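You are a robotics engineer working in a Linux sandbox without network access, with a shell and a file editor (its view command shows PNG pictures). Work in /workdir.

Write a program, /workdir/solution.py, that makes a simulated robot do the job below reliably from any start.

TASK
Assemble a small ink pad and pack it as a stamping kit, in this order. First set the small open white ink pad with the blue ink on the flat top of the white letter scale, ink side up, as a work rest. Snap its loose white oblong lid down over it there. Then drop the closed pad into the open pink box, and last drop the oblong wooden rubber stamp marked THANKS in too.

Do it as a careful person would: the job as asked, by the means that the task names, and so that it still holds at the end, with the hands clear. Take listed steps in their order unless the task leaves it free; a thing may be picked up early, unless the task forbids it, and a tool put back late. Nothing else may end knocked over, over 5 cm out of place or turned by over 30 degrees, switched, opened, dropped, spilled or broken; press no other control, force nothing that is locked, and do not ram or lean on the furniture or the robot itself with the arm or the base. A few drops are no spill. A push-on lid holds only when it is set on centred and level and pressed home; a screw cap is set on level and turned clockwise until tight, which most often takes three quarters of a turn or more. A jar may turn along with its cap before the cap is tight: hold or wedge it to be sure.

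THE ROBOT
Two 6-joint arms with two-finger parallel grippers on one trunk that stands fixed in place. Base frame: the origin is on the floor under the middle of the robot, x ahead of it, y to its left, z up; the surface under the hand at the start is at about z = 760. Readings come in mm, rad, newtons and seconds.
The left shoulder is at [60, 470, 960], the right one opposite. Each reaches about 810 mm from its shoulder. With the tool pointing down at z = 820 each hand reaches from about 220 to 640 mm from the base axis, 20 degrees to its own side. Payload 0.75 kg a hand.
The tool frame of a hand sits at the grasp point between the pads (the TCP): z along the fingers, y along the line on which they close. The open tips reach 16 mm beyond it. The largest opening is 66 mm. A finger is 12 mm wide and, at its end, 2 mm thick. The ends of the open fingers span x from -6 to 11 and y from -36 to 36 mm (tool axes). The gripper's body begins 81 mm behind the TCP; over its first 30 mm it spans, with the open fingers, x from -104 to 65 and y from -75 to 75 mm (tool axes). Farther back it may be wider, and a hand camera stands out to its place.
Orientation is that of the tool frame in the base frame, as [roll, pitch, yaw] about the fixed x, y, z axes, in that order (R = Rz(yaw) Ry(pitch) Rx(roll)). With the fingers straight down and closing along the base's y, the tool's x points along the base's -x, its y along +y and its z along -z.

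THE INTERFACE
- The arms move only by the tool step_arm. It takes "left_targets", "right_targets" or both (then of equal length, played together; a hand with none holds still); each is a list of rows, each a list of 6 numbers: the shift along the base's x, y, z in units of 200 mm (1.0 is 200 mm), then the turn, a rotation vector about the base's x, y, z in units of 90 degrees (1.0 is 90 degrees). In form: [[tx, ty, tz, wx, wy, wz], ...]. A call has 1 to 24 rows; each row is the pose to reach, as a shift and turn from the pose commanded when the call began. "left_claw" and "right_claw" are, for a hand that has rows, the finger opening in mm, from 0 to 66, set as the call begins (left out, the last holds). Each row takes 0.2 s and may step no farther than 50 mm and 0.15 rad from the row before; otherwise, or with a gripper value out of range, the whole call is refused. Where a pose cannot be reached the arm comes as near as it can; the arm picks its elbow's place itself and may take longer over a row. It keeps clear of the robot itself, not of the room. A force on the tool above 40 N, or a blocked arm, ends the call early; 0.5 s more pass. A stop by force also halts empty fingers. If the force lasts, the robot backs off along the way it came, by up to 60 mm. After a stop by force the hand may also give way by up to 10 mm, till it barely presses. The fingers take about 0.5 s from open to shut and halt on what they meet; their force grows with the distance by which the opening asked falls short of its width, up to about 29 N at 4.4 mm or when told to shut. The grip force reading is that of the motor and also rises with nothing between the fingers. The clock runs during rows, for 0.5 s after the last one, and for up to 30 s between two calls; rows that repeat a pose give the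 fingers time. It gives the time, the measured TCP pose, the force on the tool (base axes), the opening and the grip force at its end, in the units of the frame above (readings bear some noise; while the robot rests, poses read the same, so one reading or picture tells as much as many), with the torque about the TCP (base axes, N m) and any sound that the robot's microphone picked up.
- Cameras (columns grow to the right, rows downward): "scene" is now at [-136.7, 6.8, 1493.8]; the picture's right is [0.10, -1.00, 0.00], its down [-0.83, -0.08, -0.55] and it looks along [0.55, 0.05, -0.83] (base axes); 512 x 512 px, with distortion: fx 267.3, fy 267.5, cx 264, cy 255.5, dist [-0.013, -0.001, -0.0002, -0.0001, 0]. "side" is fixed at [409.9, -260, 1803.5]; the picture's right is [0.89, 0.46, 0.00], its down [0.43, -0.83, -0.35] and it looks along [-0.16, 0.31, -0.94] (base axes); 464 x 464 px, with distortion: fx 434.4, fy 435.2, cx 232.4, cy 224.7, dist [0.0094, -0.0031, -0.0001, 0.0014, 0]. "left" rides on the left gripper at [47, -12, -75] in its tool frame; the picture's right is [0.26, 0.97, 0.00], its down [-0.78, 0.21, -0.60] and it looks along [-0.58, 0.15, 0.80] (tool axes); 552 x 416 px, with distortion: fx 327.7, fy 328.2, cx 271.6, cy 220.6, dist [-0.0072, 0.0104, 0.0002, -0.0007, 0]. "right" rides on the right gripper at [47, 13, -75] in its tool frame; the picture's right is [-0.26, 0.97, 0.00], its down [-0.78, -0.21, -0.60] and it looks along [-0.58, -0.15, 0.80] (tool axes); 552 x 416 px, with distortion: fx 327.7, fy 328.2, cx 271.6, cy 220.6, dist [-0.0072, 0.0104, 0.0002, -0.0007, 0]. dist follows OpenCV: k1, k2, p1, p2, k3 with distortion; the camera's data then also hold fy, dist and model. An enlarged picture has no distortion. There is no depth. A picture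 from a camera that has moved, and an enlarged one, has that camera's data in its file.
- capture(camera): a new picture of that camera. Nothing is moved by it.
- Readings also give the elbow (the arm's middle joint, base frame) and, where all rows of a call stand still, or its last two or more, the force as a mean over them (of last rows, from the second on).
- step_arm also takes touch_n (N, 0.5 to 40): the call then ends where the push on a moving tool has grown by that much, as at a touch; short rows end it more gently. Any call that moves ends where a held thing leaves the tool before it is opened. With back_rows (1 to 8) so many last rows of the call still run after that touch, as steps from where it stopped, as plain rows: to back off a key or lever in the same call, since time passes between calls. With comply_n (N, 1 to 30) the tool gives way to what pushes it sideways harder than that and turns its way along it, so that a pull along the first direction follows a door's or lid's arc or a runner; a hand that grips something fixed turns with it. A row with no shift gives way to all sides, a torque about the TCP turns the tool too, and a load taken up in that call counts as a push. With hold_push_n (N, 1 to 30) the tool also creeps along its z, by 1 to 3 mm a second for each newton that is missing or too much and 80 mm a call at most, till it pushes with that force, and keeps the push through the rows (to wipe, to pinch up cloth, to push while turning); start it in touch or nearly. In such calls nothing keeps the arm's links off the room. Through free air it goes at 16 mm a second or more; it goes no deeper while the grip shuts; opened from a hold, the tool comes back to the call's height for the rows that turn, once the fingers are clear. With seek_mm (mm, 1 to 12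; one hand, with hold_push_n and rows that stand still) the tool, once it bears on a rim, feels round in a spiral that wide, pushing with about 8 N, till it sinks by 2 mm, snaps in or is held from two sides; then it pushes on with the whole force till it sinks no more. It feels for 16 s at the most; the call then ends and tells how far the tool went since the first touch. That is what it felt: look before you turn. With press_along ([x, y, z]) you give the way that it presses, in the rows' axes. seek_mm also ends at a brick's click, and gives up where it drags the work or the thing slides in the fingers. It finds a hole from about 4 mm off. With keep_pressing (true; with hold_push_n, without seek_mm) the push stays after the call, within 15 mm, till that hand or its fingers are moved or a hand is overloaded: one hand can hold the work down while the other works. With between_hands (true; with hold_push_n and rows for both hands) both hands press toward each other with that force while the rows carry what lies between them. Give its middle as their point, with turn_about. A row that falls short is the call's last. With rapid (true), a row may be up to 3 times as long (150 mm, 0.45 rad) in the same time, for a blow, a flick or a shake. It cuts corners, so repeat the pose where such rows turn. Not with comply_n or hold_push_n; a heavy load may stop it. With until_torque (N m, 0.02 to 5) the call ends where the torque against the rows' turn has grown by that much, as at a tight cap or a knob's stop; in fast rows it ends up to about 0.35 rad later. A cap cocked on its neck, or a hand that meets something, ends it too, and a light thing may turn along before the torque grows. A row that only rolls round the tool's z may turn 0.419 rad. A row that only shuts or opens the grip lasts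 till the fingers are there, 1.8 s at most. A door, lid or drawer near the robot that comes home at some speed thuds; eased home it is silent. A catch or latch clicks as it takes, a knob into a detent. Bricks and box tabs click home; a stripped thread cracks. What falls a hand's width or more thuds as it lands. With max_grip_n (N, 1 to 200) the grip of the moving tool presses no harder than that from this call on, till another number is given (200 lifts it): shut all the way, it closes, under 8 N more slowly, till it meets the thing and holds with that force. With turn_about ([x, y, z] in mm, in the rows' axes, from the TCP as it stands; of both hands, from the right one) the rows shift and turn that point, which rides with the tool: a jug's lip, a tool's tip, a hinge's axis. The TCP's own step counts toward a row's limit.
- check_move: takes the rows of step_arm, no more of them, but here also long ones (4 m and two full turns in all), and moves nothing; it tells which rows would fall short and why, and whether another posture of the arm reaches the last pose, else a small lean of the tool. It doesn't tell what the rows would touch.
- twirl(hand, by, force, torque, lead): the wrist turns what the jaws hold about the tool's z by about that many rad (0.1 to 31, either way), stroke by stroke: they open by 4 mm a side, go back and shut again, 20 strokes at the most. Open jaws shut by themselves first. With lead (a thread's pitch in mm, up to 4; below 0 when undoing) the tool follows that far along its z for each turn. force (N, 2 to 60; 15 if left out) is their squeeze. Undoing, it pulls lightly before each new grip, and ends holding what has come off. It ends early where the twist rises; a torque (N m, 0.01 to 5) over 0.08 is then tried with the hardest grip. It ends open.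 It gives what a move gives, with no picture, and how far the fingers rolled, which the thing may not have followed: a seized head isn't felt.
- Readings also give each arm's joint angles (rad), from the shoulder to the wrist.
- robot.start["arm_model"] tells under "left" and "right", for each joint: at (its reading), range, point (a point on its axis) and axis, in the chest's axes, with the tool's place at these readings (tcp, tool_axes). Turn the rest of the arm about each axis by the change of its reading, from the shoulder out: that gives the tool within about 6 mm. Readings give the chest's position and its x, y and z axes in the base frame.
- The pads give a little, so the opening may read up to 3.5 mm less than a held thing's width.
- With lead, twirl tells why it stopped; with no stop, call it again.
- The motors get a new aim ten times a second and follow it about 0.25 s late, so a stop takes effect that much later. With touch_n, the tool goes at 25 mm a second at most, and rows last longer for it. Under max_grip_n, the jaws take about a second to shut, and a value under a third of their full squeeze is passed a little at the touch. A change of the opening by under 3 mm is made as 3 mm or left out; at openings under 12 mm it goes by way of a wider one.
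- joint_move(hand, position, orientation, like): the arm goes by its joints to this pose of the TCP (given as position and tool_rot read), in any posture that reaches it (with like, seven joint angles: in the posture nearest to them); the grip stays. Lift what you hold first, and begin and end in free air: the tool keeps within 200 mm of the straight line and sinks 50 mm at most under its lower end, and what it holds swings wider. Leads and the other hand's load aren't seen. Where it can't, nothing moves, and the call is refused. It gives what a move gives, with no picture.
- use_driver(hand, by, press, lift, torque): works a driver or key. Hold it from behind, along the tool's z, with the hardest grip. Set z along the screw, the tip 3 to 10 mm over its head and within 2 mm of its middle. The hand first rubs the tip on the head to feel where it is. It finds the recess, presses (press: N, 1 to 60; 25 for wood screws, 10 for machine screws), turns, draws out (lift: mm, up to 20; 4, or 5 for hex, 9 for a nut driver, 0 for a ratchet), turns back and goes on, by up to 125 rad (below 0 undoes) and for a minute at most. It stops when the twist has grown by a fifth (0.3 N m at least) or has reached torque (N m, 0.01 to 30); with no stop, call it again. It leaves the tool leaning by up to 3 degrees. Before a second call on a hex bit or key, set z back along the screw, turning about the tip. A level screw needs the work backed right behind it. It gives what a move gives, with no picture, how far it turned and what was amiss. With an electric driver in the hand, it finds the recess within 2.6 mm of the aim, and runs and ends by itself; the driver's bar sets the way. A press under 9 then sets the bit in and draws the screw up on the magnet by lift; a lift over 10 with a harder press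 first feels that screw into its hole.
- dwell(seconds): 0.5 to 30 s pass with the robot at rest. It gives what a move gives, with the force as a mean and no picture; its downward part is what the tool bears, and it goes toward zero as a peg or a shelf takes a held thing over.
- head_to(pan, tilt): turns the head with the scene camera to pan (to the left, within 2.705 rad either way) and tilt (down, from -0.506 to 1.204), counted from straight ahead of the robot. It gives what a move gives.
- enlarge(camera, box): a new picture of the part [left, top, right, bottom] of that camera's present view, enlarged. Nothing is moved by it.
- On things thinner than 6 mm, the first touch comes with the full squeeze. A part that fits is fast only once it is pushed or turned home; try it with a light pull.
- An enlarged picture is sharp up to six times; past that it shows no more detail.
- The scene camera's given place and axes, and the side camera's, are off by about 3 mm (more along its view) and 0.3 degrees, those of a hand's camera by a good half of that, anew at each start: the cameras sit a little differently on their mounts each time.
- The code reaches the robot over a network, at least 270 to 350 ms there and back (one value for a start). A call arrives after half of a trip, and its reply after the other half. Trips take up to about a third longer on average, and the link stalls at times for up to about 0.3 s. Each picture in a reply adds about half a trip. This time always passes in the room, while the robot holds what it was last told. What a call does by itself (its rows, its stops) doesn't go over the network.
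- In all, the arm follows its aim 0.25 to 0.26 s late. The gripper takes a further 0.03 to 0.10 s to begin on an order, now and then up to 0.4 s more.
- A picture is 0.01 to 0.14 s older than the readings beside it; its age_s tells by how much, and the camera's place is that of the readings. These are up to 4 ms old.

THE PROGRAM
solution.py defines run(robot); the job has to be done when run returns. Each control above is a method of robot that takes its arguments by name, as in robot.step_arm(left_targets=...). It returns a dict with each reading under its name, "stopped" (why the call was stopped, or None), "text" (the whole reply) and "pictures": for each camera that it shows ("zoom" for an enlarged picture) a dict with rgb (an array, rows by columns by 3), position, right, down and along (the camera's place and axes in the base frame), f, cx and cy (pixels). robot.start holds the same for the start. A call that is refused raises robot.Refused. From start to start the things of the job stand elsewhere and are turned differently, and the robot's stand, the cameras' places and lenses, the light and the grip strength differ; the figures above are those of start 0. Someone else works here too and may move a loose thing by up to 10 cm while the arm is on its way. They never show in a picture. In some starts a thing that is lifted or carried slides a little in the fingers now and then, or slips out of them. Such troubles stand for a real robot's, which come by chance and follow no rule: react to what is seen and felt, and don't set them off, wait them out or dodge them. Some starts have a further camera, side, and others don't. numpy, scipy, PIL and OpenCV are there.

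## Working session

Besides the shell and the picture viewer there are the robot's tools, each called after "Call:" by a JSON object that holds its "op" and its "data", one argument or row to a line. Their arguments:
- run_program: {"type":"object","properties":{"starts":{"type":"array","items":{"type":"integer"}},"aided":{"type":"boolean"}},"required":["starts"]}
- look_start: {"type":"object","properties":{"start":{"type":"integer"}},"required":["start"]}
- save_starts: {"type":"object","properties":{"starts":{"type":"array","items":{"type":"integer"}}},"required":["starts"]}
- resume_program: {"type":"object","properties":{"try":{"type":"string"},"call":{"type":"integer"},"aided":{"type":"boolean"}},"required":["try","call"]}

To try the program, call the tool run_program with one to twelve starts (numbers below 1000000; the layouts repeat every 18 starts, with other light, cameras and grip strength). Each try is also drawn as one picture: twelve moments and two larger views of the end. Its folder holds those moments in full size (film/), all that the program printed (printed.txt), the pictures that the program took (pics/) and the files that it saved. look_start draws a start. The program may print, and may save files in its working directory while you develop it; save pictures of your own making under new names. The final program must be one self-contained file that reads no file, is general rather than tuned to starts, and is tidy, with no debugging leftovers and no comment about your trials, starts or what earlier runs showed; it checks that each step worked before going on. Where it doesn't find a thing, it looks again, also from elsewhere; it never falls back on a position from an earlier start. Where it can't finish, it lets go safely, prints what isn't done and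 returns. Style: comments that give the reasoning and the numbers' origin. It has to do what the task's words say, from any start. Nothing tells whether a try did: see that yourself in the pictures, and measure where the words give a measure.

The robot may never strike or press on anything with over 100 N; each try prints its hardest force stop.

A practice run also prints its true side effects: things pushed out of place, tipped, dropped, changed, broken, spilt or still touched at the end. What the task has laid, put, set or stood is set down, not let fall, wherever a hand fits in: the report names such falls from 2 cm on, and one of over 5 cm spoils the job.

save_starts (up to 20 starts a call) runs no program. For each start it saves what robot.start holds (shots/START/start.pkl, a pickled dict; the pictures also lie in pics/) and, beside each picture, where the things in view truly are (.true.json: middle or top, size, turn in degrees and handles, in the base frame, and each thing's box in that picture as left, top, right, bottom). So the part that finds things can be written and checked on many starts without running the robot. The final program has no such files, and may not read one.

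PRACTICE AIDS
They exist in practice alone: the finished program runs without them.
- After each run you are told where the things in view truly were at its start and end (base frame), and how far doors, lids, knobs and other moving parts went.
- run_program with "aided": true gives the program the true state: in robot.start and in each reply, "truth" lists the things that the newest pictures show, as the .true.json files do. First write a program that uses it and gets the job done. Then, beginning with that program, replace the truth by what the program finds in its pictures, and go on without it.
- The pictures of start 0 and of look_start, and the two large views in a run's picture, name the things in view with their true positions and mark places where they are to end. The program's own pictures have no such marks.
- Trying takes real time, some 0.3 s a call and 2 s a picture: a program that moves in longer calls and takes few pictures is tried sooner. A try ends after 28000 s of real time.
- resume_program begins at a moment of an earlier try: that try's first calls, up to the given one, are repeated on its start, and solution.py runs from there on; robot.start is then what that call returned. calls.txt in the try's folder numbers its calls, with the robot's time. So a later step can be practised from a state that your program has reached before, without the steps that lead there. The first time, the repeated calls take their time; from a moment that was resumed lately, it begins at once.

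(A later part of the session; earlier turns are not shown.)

Call:
{"op": "resume_program", "data": {
  "try": "030_start200",
  "call": 192,
  "aided": true
}}

```text
start 200: the program ran to its end; ended at 373 s after 2 calls; force stops 0; side effects: dye blue is still touched; dye blue/cap is still touched; picture: runs/032_start200/film.png
truly, at the start (base frame, mm): blue dye ink pad middle [271.0, 340.0, 767.0], turned 51.0 degrees; letter scale pan top [388.0, 170.0, 778.0], turned -90.0 degrees; gift box top [407.0, -111.0, 764.0], turned 93.0 degrees; wooden stamp middle [316.0, -297.0, 772.0], turned -44.0 degrees; gift box middle [407.0, -111.0, 808.0], turned 93.0 degrees; letter scale middle [370.0, 170.0, 769.0], turned -90.0 degrees; letter scale tare button middle [284.0, 115.0, 779.0], slid to -0.0 (shut 0.0, open 2.0); blue dye pad lid middle [460.0, 40.0, 766.0], turned -90.0 degrees; pink dye pad lid middle [589.0, -207.0, 778.0], turned -66.0 degrees; pink dye ink pad middle [589.0, -207.0, 773.0], turned -66.0 degrees; coral dye pad lid middle [606.0, -244.0, 778.0], turned -66.0 degrees; orange card flap middle [635.0, -75.0, 768.0], turned to -0.0 degrees (shut 0.0, open 178.0); coral dye ink pad middle [606.0, -244.0, 773.0], turned -66.0 degrees; yellow blending tool middle [560.0, -355.0, 796.0], turned -90.0 degrees; leaf folder flap middle [657.0, 239.0, 769.0], turned to -0.0 degrees (shut 0.0, open 178.0); leaf embossing folder middle [657.0, 239.0, 767.0], turned -59.0 degrees
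truly, at the end (base frame, mm): blue dye ink pad middle [394.0, -122.0, 886.0], turned -1.0 degrees; letter scale pan top [388.0, 170.0, 778.0], turned -90.0 degrees; gift box top [407.0, -111.0, 764.0], turned 93.0 degrees; wooden stamp middle [316.0, -297.0, 772.0], turned -44.0 degrees; blue dye pad lid middle [395.0, -122.0, 891.0], turned 179.0 degrees; gift box middle [407.0, -111.0, 808.0], turned 93.0 degrees; pink dye pad lid middle [589.0, -207.0, 778.0], turned -66.0 degrees; coral dye pad lid middle [606.0, -244.0, 778.0], turned -66.0 degrees; orange card flap middle [635.0, -75.0, 768.0], turned to -0.0 degrees (shut 0.0, open 178.0); letter scale tare button middle [284.0, 115.0, 779.0], slid to -0.0 (shut 0.0, open 2.0); yellow blending tool middle [560.0, -355.0, 796.0], turned -90.0 degrees; orange greeting card middle [677.0, -88.0, 767.0], turned -111.0 degrees; letter scale middle [370.0, 170.0, 769.0], turned -90.0 degrees; yellow pigment pad lid middle [719.0, -218.0, 815.0], turned -119.0 degrees; pink blending tool middle [630.0, -355.0, 796.0], turned -90.0 degrees; glass craft mat middle [695.0, -3.0, 763.0], turned -90.0 degrees
truly, parts that move: letter scale tare button slides from 0 (shut) to 2 (open) mm: -0 at the start, -0 to -0 on the way, -0 at the end; orange card flap turns from 0 (shut) to 178 (open) degrees: -0 at the start, -0 to -0 on the way, -0 at the end; leaf folder flap turns from 0 (shut) to 178 (open) degrees: -0 at the start, -0 to -0 on the way, -0 at the end; dragonfly greeting card front turns from 0 (shut) to 178 (open) degrees: -0 at the start, -0 to -0 on the way, -0 at the end
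['right_position: [397.7, -126.3, 901.0]', 'right_tool_rot: [2.901, 0.073, -1.62]', 'right_wrist_force: [-12.6, -11.2, -2.3]', 'right_wrist_torque: [0.13, -0.33, -0.09]', 'right_gripper_width: 38.8', 'right_finger_force: 9.8', 'right_joint angles: [0.705, 0.59, 0.0, 1.258, 0.218, 1.428, -0.874]', 'right_elbow: [225.1, -330.1, 1176.0]', "right joints allow a turn about the tool's z of: [3.84, -2.094]"]
[('pad', [394.0, -122.0, 886.0], -1.0, 12), ('lid', [395.0, -122.0, 891.0], 179.0, 12)]
[('pad', [394.0, -122.0, 886.0], -1.0, 12), ('lid', [395.0, -122.0, 891.0], 179.0, 12)]
```

```bash
cd /workdir && cat solution.py | head -50 && ls && wc -l src/*.py
```

```text
def run(robot):
    print([l for l in robot.start['text'].split('\n') if l.startswith(('right','heard','stop')) or 'sound' in l])
    for cam in ('right','scene'):
        o=robot.capture(camera=cam)
        print([(t['name'][-3:],t['centre'],t['yaw'],t['tilt']) for t in o['truth'] if 'centre' in t and 'blue dye' in t['name']])
__pycache__
ba.py
ba2.py
build.py
dev.py
dims.py
drops_old.json
ds.py
exp1.py
fing.py
fuzz.py
kin.py
lg.sh
lib0.py
main.py
o1.txt
o2.txt
pics
pk.py
rep.py
rs.py
runs
seat.py
sheet.py
shots
solution.py
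solution_wrap.py
src
src_v0
src_v1
src_v2
src_v3
src_v4
start0
sub.py
t1.py
t10.py
t11.py
t12.py
t13.pkl
t13.py
t2.py
t3.py
t4.py
t5.py
t6.py
t7.py
t8.py
t9.py
tvis.py
wrap.py
   88 src/a_geometry.py
  410 src/b_vision.py
  237 src/c_arm.py
  269 src/d_bench.py
  403 src/e_job.py
 1407 total
```

```bash
cd /workdir && cat src/e_job.py
```

```text
# ---------------------------------------------------------------------------
# The job goes in rounds: clear the hands, look at the table, do the next
# step. So each step is checked before the next, and a setback costs a round.
# ---------------------------------------------------------------------------

class Job:
    def __init__(self, robot):
        self.robot, self.bench = robot, Bench()
        self.arms = [Arm(robot, "left"), Arm(robot, "right")]
        self.view = None                         # the head's whole picture, with both hands parked
        self.covered = False                     # whether the lid has been on the pad since the ink was last seen
        # Where the lid is aimed, in mm along and across the pad; it slips over the ink from 2.5 mm off.
        self.aims = itertools.cycle([(0, 0), (0, 0), (0, 2), (0, -2), (2, 0), (-2, 0)])
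        self.packed, self.relayed = [], []
        self.misses = 0                          # rounds in a row in which a thing that is due did not show

    # Looking

    def find(self, thing, picture, z, give, expected=()):
        for model in thing.models:
            poses = [pose for pose in model.find(picture, z, give, expected) if self.bench.in_front(pose)]
            if poses:
                thing.model = model
                return poses
        return []

    def glance(self, thing, guess):
        """Look closely with the head at where the thing is thought to be."""
        guess = self.bench.resting(thing, guess)
        picture = photograph(self.robot, "scene", self.view, thing.around(guess, 25))
        fits = self.find(thing, picture, guess[2, 3], FLAT, [guess])
        if fits:
            self.bench.sighted(thing, fits[0])
        return bool(fits)

    def survey(self, thing):
        """Look with the head: where the thing was, then over the whole table in three parts."""
        if thing.pose is not None and self.glance(thing, thing.pose):
            return True
        for y in sorted((0, 330, -330), key=lambda y: 0 if thing.pose is None else abs(y - thing.pose[1, 3])):
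            picture = photograph(self.robot, "scene", self.view, outline(420, 440, TABLE_Z, middle=(410, y)))
            if any(self.glance(thing, guess) for guess in self.find(thing, picture, TABLE_Z, FLAT)):
                return True
        return False

    def search(self, thing):
        """Look with the hands: closely where the thing was, then from above, also behind and into the box."""
        bench, thing.surveyed = self.bench, False
        arm, goal = (None, None) if thing.pose is None or thing.tips is None else self.first_grip(thing, thing)
        if arm:
            arm.fingers(OPEN)
            self.hover(arm, goal, 70, within=6)
            if self.look(arm, thing):
                return True
            bench.failed.append(goal)
        # From 230 mm up, the fingers leave the table in view from 25 mm behind to 110 mm ahead of them.
        places = [(x + 33 * self.misses, y) for x in (230, 330, 430) for y in (130, -130, 420, -420)]
        places += [] if bench.box.pose is None else [bench.box.pose[:2, 3] - (50, 0)]
        likely = next((known.pose[:2, 3] for known in (thing, bench.box) if known.pose is not None), (400, 0))
        for x, y in sorted(places, key=lambda place: np.hypot(*np.add(place, (50, 0)) - likely)):
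            arm, goal = self.arms[int(y < 0)], lying(x, y, TABLE_Z + 230, 0) @ DOWN
            if arm.stretch(goal) < REACH and arm.at_ease(goal):
                self.travel(arm, goal, within=10)
                for points in (None, outline(150, 300, TABLE_Z, middle=(x + 50, y))):
                    for pose in self.find(thing, arm.picture(points), TABLE_Z, LEVEL):
                        thing.pose = bench.resting(thing, thing.like(pose, thing.pose))
                        return True
        return False

    def take_stock(self):
        """Find all that is not packed yet; returns the things that do not show."""
        bench, pad, lid = self.bench, self.bench.pad, self.bench.lid
        self.view = photograph(self.robot, "scene")
        if bench.tools.pose is None:
            rows = bench.tools.model.guesses(self.view, TABLE_Z)
            bench.tools.pose = next((row for row in rows if bench.in_front(shifted(row, (-60, 0, 0)))), None)
        missing = [thing for thing in (bench.box, bench.scale) if not self.survey(thing)]
        inky = bench.closed not in self.packed and self.survey(pad)
        if inky and bench.closed.pose is not None:
            bench.unshut()
        top = lid if bench.closed.pose is None else bench.closed
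        missing += [thing for thing in (top, bench.stamp) if thing not in self.packed and not self.survey(thing)]
        # The hands search only once the head has placed all that it can, and for the stamp only when it is due.
        missing = [thing for thing in missing
                   if (thing is bench.stamp and top not in self.packed) or not self.search(thing)]
        if inky:
            self.covered = False
        elif top is lid and bench.on_pad(lid.pose):          # snapped or not: lifting the lid will tell
            pad.pose, self.covered = lying(*lid.pose[:2, 3], pad.pose[2, 3], yaw_of(lid.pose)), True
        elif top is lid and self.search(pad):
            self.covered = False
        elif top is lid and self.covered and lid not in missing:         # the ink has gone along with the lid
            bench.shut(lid.pose)
        elif top is lid:
            missing.append(pad)
        return missing

    def look(self, arm, thing, model=None):
        """Find a near thing with the hand's camera; lying level at a known height, it shows where the hand truly is."""
        model, askew = model or thing.model, []
        for points in (thing.around(thing.pose, 20), None):
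            picture = arm.picture(points)
            for seen in model.find(picture, thing.pose[2, 3], model.give, [thing.pose]):
                if apart(seen, thing.pose) < 150:
                    seen = thing.like(seen, thing.pose)
                    for pose in [thing.pose] * thing.surveyed + [self.bench.resting(thing, seen)]:
                        if arm.calibrate(pose @ inverse(seen) @ arm.pose):
                            thing.pose, thing.surveyed = pose, False
                            return True
                    askew.append(seen)
        if askew:                                # it leans on something, unless a level pose fits about as well
            least = model.fit(picture, askew[0], model.give)[1] - 0.1
            level = [thing.like(pose, thing.pose) for pose in model.find(picture, thing.pose[2, 3], LEVEL, [thing.pose])
                     if apart(pose, askew[0]) < 30 and model.fit(picture, pose, LEVEL)[1] > least]
            thing.pose, thing.surveyed = (level + askew)[0], False
        return bool(askew)

    def check_grip(self, arm):
        """See how the thing sits in the fingers now: it may have slid down or swung between them."""
        thing, held = arm.held, arm.pose @ arm.grip
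        if not arm.holding():
            raise Setback(f"the {thing.name} is not in the fingers")
        tips = arm.pose @ inverse(DOWN)
        guesses = [shifted(tips @ leaning(0, swing, 0) @ inverse(tips) @ held, (0, 0, -slide))
                   for slide in (0, 3, 6, 9, -3) for swing in (0, -14, 14)]
        fits = thing.model.find(arm.picture(thing.around(held, 14)), held[2, 3], thing.model.give, guesses)
        if fits:
            arm.grip = inverse(arm.pose) @ thing.like(fits[0], held)

    # Handling

    def travel(self, arm, goal, margin=20.0, within=3.0):
        """Keep the margin from all on the table, but carry things no higher than need be; the other hand makes way."""
        for other in self.arms:
            if other is not arm and apart(other.pose, self.parking(other)) > 50:
                self.park(other)
        body = self.bench.body(arm, arm.opening)
        poses = [arm.pose_at(joints) for joints in arm.path(goal)]
        heights = np.array([pose[2, 3] for pose in poses])
        clear = heights + margin - [self.bench.headroom(pose, body, margin, [arm.held]) for pose in poses]
        levels = np.maximum(maximum_filter1d(clear, 3), heights.min() if arm.held else heights)
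        arm.move(goal, within, [shifted(pose, (0, 0, lift)) for pose, lift in zip(poses, levels - heights)])

    def hover(self, arm, goal, back, margin=20.0, within=3.0):
        """Stand back from a tool pose along the fingers, so that the camera sees what lies there."""
        pose = goal @ frame((back / 4, 0, -back))
        short = margin - self.bench.headroom(pose, self.bench.body(arm, arm.opening), margin, [arm.held])
        self.travel(arm, shifted(pose, (0, 0, max(0, short))), margin, within)

    def approach(self, arm, base, plan, back):
        """Bring the held thing over the scale or the box, and follow if that has been moved meanwhile."""
        for _ in range(3):
            expected = base.pose
            self.hover(arm, self.planned(plan(arm)), back, within=6)
            self.survey(base)
            if apart(base.pose, expected) < 10:
                return
        raise Setback(f"the {base.name} keeps moving")

    @staticmethod
    def parking(arm):
        """High and to the side, out of the head's view of the work."""
        return lying(280, 420 * arm.sign, TABLE_Z + 270, 0) @ DOWN

    def park(self, arm):
        if arm.pose[2, 3] < TABLE_Z + 200:
            self.travel(arm, self.parking(arm), within=30)
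        if not arm.parked:
            arm.jump(self.parking(arm))

    @staticmethod
    def planned(goal):
        if goal is None:
            raise Setback("no hand gets to the place")
        return goal

    def take(self, arm, thing):
        """Close in on the thing in two stages, looking at each; start over if it has been moved."""
        arm.fingers(OPEN)
        for _ in range(4):
            planned = thing.pose
            grip = inverse(self.planned(self.bench.plan_grip(arm, thing))) @ planned
            for back, margin, within in ((70, 20, 6), (20, 4, 2)):
                self.hover(arm, thing.pose @ inverse(grip), back, margin, within)
                arm.check_mount()
                if not self.look(arm, thing):
                    raise Setback(f"the {thing.name} is not where it was")
                if np.any(np.abs(difference(thing.pose, planned)) > np.repeat([12, 10 * DEG], 3)):
                    break
            else:
                break
        else:
            raise Setback(f"the {thing.name} keeps moving")
        goal = thing.pose @ inverse(grip)
        arm.move(goal @ frame((0, 0, -thing.size[2] + thing.tips - 3)), within=2)
        short = arm.lower(goal, (4, 0))
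        if short > 1.5 and arm.lower(goal, [-min(short, 4)]) > 5:
            raise Setback(f"a finger landed on something beside the {thing.name}")
        arm.held, arm.grip = thing, inverse(arm.pose) @ thing.pose
        arm.fingers(0, thing.squeeze)
        if not arm.holding():
            raise Setback(f"the fingers missed the {thing.name}")

    def let_go(self, arm, opening):
        thing, arm.held = arm.held, None
        thing.pose, thing.surveyed = self.bench.resting(thing, arm.pose @ arm.grip), False
        arm.fingers(opening)

    def put_down(self, arm, goal):
        """Set the held thing down gently; the tool stays about 1.5 mm above its aim."""
        place = self.bench.resting(arm.held, goal @ arm.grip)
        self.travel(arm, shifted(goal, (0, 0, 20)))
        self.check_grip(arm)
        arm.lower(place @ inverse(arm.grip), (5, -1.5))
        self.let_go(arm, OPEN)

    def by_distance(self, thing):
        return sorted(self.arms, key=lambda arm: np.hypot(*(arm.shoulder - thing.pose[:3, 3])[:2]))

    def first_grip(self, thing, toward):
        """An arm that gets at the thing, if possible the one nearer to where it is to go, and its grip."""
        for arm in self.by_distance(toward):
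            goal = self.bench.plan_grip(arm, thing)
            if goal is not None:
                return arm, goal
        return None, None

    def draw_out(self, thing):
        """Where no grip fits, put the fingertips on top of the thing and draw it into the open."""
        bench = self.bench
        arm = next((arm for arm in self.by_distance(thing) if bench.plan_touch(arm, thing) is not None), self.arms[0])
        arm.fingers(OPEN)
        self.hover(arm, self.planned(bench.plan_touch(arm, thing)), 70, within=6)
        arm.check_mount()
        if not self.look(arm, thing):
            raise Setback(f"the {thing.name} is not where it was")
        if self.first_grip(thing, thing)[0] is None:
            goal, way = self.planned(bench.plan_touch(arm, thing)), self.planned(bench.plan_drag(self.arms, thing))
            arm.fingers(NARROW)
            self.travel(arm, shifted(goal, (0, 0, 15)), margin=4, within=2)
            # Aimed 5 mm too low, the soft arm presses with 4 to 15 N; sideways it then trails by some 15 mm.
            way *= 1 + 15 / np.linalg.norm(way)
            arm.follow(arm.path(*(shifted(goal, way * part - (0, 0, 5)) for part in np.linspace(-0.2, 1, 13).clip(0))))
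            thing.pose = bench.resting(thing, shifted(thing.pose, difference(arm.pose, goal)[:3]))
            arm.move(shifted(arm.pose, (0, 0, 25)), within=10)

    def fetch(self, thing, toward, plan):
        """Take the thing; returns the hand if there is a plan for it, else sets it down where it is better to take."""
        bench = self.bench
        arm, goal = self.first_grip(thing, toward)
        if arm is None:
            bench.ease()
            if self.first_grip(thing, toward)[0] is None:
                self.draw_out(thing)
            arm, goal = self.first_grip(thing, toward)
        if arm is None:
            raise Setback(f"no hand gets at the {thing.name}")
        try:
            self.take(arm, thing)
        except Setback:
            bench.failed.append(goal)
            raise
        if plan(arm) is not None:
            return arm
        place = bench.plan_handover(arm, self.by_distance(toward)[0], self.view)
        if place is None or self.relayed.count(thing) > 1:
            bench.ease()
        self.relayed.append(thing)
        self.put_down(arm, self.planned(place))
        return None

    def put_back(self, arm):
        """Set the held thing down where it came from, else on a bare spot, else right below the hand."""
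        bench = self.bench
        goal = bench.plan_set(arm, bench.resting(arm.held, arm.held.pose), [bench.pad] if self.covered else [])
        if goal is None:
            goal = bench.plan_handover(arm, arm, self.view)
        if goal is None:
            bench.ease()
            goal = bench.plan_set(arm, bench.resting(arm.held, arm.pose @ arm.grip))
        self.put_down(arm, self.planned(goal))

    def clear_hands(self):
        """Put back whatever is still held, and park."""
        for arm in self.arms:
            if arm.held:
                arm.note(self.robot.dwell(seconds=0.5))
                if arm.holding():
                    self.put_back(arm)
                else:
                    self.bench.fell(arm.held)
                    self.let_go(arm, OPEN)
        for arm in sorted(self.arms, key=lambda arm: arm.pose[2, 3]):
            self.park(arm)

    # The steps

    def rest_pad(self, arm):
        self.approach(arm, self.bench.scale, self.bench.plan_rest, 20)
        self.put_down(arm, self.planned(self.bench.plan_rest(arm)))

    def snap_lid(self, arm):
        bench, pad = self.bench, self.bench.pad
        self.glance(pad, pad.pose)
        # With the seat at this place in the tool's frame, the camera sees the ink past lid and fingers.
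        aside = self.planned(bench.plan_seat(arm)) @ frame(arm.grip[:3, 3] - (16, 62 * arm.sign, 52))
        snapped = False
        for tries in range(4):
            self.travel(arm, aside, margin=12)
            self.check_grip(arm)
            if not self.look(arm, pad):
                break
            self.covered = False
            if tries == 3 or not bench.on_scale(pad) or bench.plan_seat(arm, slack=5) is None:
                raise Setback("the lid does not go on")
            snapped = self.seat_lid(arm)
        if not snapped:
            raise Setback("the ink pad is not where it was")
        # No ink is left on the scale: the pad has come up with the lid, so the snap holds.
        bench.shut(bench.lid.like(pad.pose, arm.pose @ arm.grip))
        arm.held, arm.grip = bench.closed, arm.grip @ frame((0, 0, -SEATED))
        self.put_down(arm, self.planned(bench.plan_set(arm, bench.closed.pose)))

    def seat_lid(self, arm):
        """Lower the lid over the ink and, if it gets down to the base, press it home; returns whether it snapped."""
        seat = self.bench.pad.pose @ frame((*next(self.aims), SEATED))
        seat = self.bench.pad.like(seat, arm.pose @ arm.grip)
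        arm.move(shifted(seat, (0, 0, 20)) @ inverse(arm.grip))
        self.check_grip(arm)
        arm.move(shifted(seat, (0, 0, 12)) @ inverse(arm.grip), within=0.8)
        # The lid rests 1.7 mm above its seat on the base, 7 mm above it on the ink.
        self.covered = arm.lower(seat @ inverse(arm.grip), (5, 1)) < 4.4
        return self.covered and arm.press((7, 14, 21, 28), "snap")

    def pack(self, arm):
        bench, box, thing = self.bench, self.bench.box, arm.held
        self.approach(arm, box, bench.plan_release, 130)
        if thing is bench.closed and self.glance(bench.pad, thing.pose):
            raise Setback("the lid has come off")
        if not (self.look(arm, box, Rim()) or box.surveyed):
            raise Setback("the box is not under the hand")
        self.check_grip(arm)
        goal = self.planned(bench.plan_release(arm))
        above = max(0, TABLE_Z + box.size[2] + 12 - (goal @ arm.grip)[2, 3])
        self.travel(arm, shifted(goal, (0, 0, above)), margin=8, within=2)
        if arm.lower(goal, above * np.array([0.75, 0.5, 0.25, 0])) > 10:
            raise Setback("the hand does not get into the box")
        self.let_go(arm, thing.size[1] + 6)
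        self.hover(arm, arm.pose, 90, within=10)
        arm.fingers(OPEN)
        if self.look(arm, thing) and bench.in_box(thing):
            self.packed.append(thing)

    def left_to_do(self):
        bench, shut = self.bench, self.bench.closed.pose is not None
        steps = [("set the ink pad on the scale", shut or bench.on_scale(bench.pad),
                  (bench.pad, bench.scale, bench.plan_rest, self.rest_pad)),
                 ("snap the lid on", shut, (bench.lid, bench.pad, bench.plan_seat, self.snap_lid)),
                 ("drop the closed pad into the box", bench.closed in self.packed,
                  (bench.closed, bench.box, bench.plan_release, self.pack)),
                 ("drop the stamp into the box", bench.stamp in self.packed,
                  (bench.stamp, bench.box, bench.plan_release, self.pack))]
        return {words: step for words, done, step in steps if not done}

    def work(self):
        """One round: see how things stand and do the first step that is left."""
        bench, lid, missing = self.bench, self.bench.lid, self.take_stock()
        self.packed += [thing for thing in (bench.closed, bench.stamp)
                        if thing not in self.packed and bench.in_box(thing)]
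        for thing, base, plan, step in self.left_to_do().values():
            if thing in missing or base in missing or bench.box.pose is None:
                self.misses += 1
                raise Setback("not to be seen: " + ", ".join(thing.name for thing in missing))
            self.misses = 0
            if (self.covered and bench.on_pad(lid.pose)) or (thing is bench.pad and bench.blocks_pan(lid.pose)):
                thing, plan = lid, lambda arm: None                  # the lid goes aside first
            arm = self.fetch(thing, base, plan)
            if arm:
                step(arm)
            return

    def attempt(self, action):
        """Returns whether the action went through. Whatever stops it, the hands must still be cleared afterwards."""
        try:
            action()
        except Exception as setback:
            print(f"{type(setback).__name__}: {setback}")
            return False
        return True


def run(robot):
    job = Job(robot)
    robot.head_to(pan=0, tilt=0.95)              # the table's working part in the middle of the picture
    for _ in range(20):                          # six rounds do if nothing goes wrong
        if job.left_to_do() and job.misses < 4 and job.attempt(job.clear_hands):
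            job.attempt(job.work)
    for _ in range(3):
        if job.attempt(job.clear_hands):
            break
    print("Not done: " + "; ".join(job.left_to_do()) if job.left_to_do() else "Done.")
```

Call:
{"op": "resume_program", "data": {
  "try": "030_start200",
  "call": 193,
  "aided": true
}}

```text
start 200: the program ran to its end; ended at 376 s after 2 calls; force stops 0; side effects: dye blue is still touched; dye blue/cap is still touched; picture: runs/033_start200/film.png
truly, at the start (base frame, mm): blue dye ink pad middle [271.0, 340.0, 767.0], turned 51.0 degrees; letter scale pan top [388.0, 170.0, 778.0], turned -90.0 degrees; gift box top [407.0, -111.0, 764.0], turned 93.0 degrees; wooden stamp middle [316.0, -297.0, 772.0], turned -44.0 degrees; gift box middle [407.0, -111.0, 808.0], turned 93.0 degrees; letter scale middle [370.0, 170.0, 769.0], turned -90.0 degrees; letter scale tare button middle [284.0, 115.0, 779.0], slid to -0.0 (shut 0.0, open 2.0); blue dye pad lid middle [460.0, 40.0, 766.0], turned -90.0 degrees; pink dye pad lid middle [589.0, -207.0, 778.0], turned -66.0 degrees; pink dye ink pad middle [589.0, -207.0, 773.0], turned -66.0 degrees; coral dye pad lid middle [606.0, -244.0, 778.0], turned -66.0 degrees; orange card flap middle [635.0, -75.0, 768.0], turned to -0.0 degrees (shut 0.0, open 178.0); coral dye ink pad middle [606.0, -244.0, 773.0], turned -66.0 degrees; yellow blending tool middle [560.0, -355.0, 796.0], turned -90.0 degrees; leaf folder flap middle [657.0, 239.0, 769.0], turned to -0.0 degrees (shut 0.0, open 178.0); leaf embossing folder middle [657.0, 239.0, 767.0], turned -59.0 degrees
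truly, at the end (base frame, mm): blue dye ink pad middle [419.0, -162.0, 926.0], turned 3.0 degrees; letter scale pan top [388.0, 170.0, 778.0], turned -90.0 degrees; gift box top [407.0, -111.0, 764.0], turned 93.0 degrees; wooden stamp middle [316.0, -297.0, 772.0], turned -44.0 degrees; blue dye pad lid middle [420.0, -162.0, 932.0], turned -177.0 degrees; gift box middle [407.0, -111.0, 808.0], turned 93.0 degrees; pink dye pad lid middle [589.0, -207.0, 778.0], turned -66.0 degrees; coral dye pad lid middle [606.0, -244.0, 778.0], turned -66.0 degrees; yellow blending tool middle [560.0, -355.0, 796.0], turned -90.0 degrees; orange card flap middle [635.0, -75.0, 768.0], turned to -0.0 degrees (shut 0.0, open 178.0); orange greeting card middle [677.0, -88.0, 767.0], turned -111.0 degrees; pink blending tool middle [630.0, -355.0, 796.0], turned -90.0 degrees; yellow pigment pad lid middle [719.0, -218.0, 815.0], turned -119.0 degrees; yellow pigment ink pad middle [719.0, -218.0, 809.0], turned -119.0 degrees; red pigment ink pad middle [720.0, -216.0, 791.0], turned -114.0 degrees; green pigment pad lid middle [718.0, -213.0, 779.0], turned -112.0 degrees
truly, parts that move: letter scale tare button slides from 0 (shut) to 2 (open) mm: -0 at the start, -0 to -0 on the way, -0 at the end; orange card flap turns from 0 (shut) to 178 (open) degrees: -0 at the start, -0 to -0 on the way, -0 at the end; leaf folder flap turns from 0 (shut) to 178 (open) degrees: -0 at the start, -0 to -0 on the way, -0 at the end; dragonfly greeting card front turns from 0 (shut) to 178 (open) degrees: -0 at the start, -0 to -0 on the way, -0 at the end
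['right_position: [422.7, -166.1, 939.4]', 'right_tool_rot: [2.834, 0.115, -1.571]', 'right_wrist_force: [-1.6, -1.7, -10.1]', 'right_wrist_torque: [0.18, -0.4, -0.1]', 'right_gripper_width: 38.8', 'right_finger_force: 9.8', 'right_joint angles: [0.588, 0.574, 0.0, 1.168, 0.262, 1.599, -1.021]', 'right_elbow: [237.1, -352.1, 1180.0]', "right joints allow a turn about the tool's z of: [4.014, -1.92]"]
[('pad', [419.0, -162.0, 926.0], 3.0, 15), ('lid', [420.0, -162.0, 932.0], -177.0, 15)]
[('pad', [419.0, -162.0, 926.0], 3.0, 15), ('lid', [420.0, -162.0, 932.0], -177.0, 15)]
```

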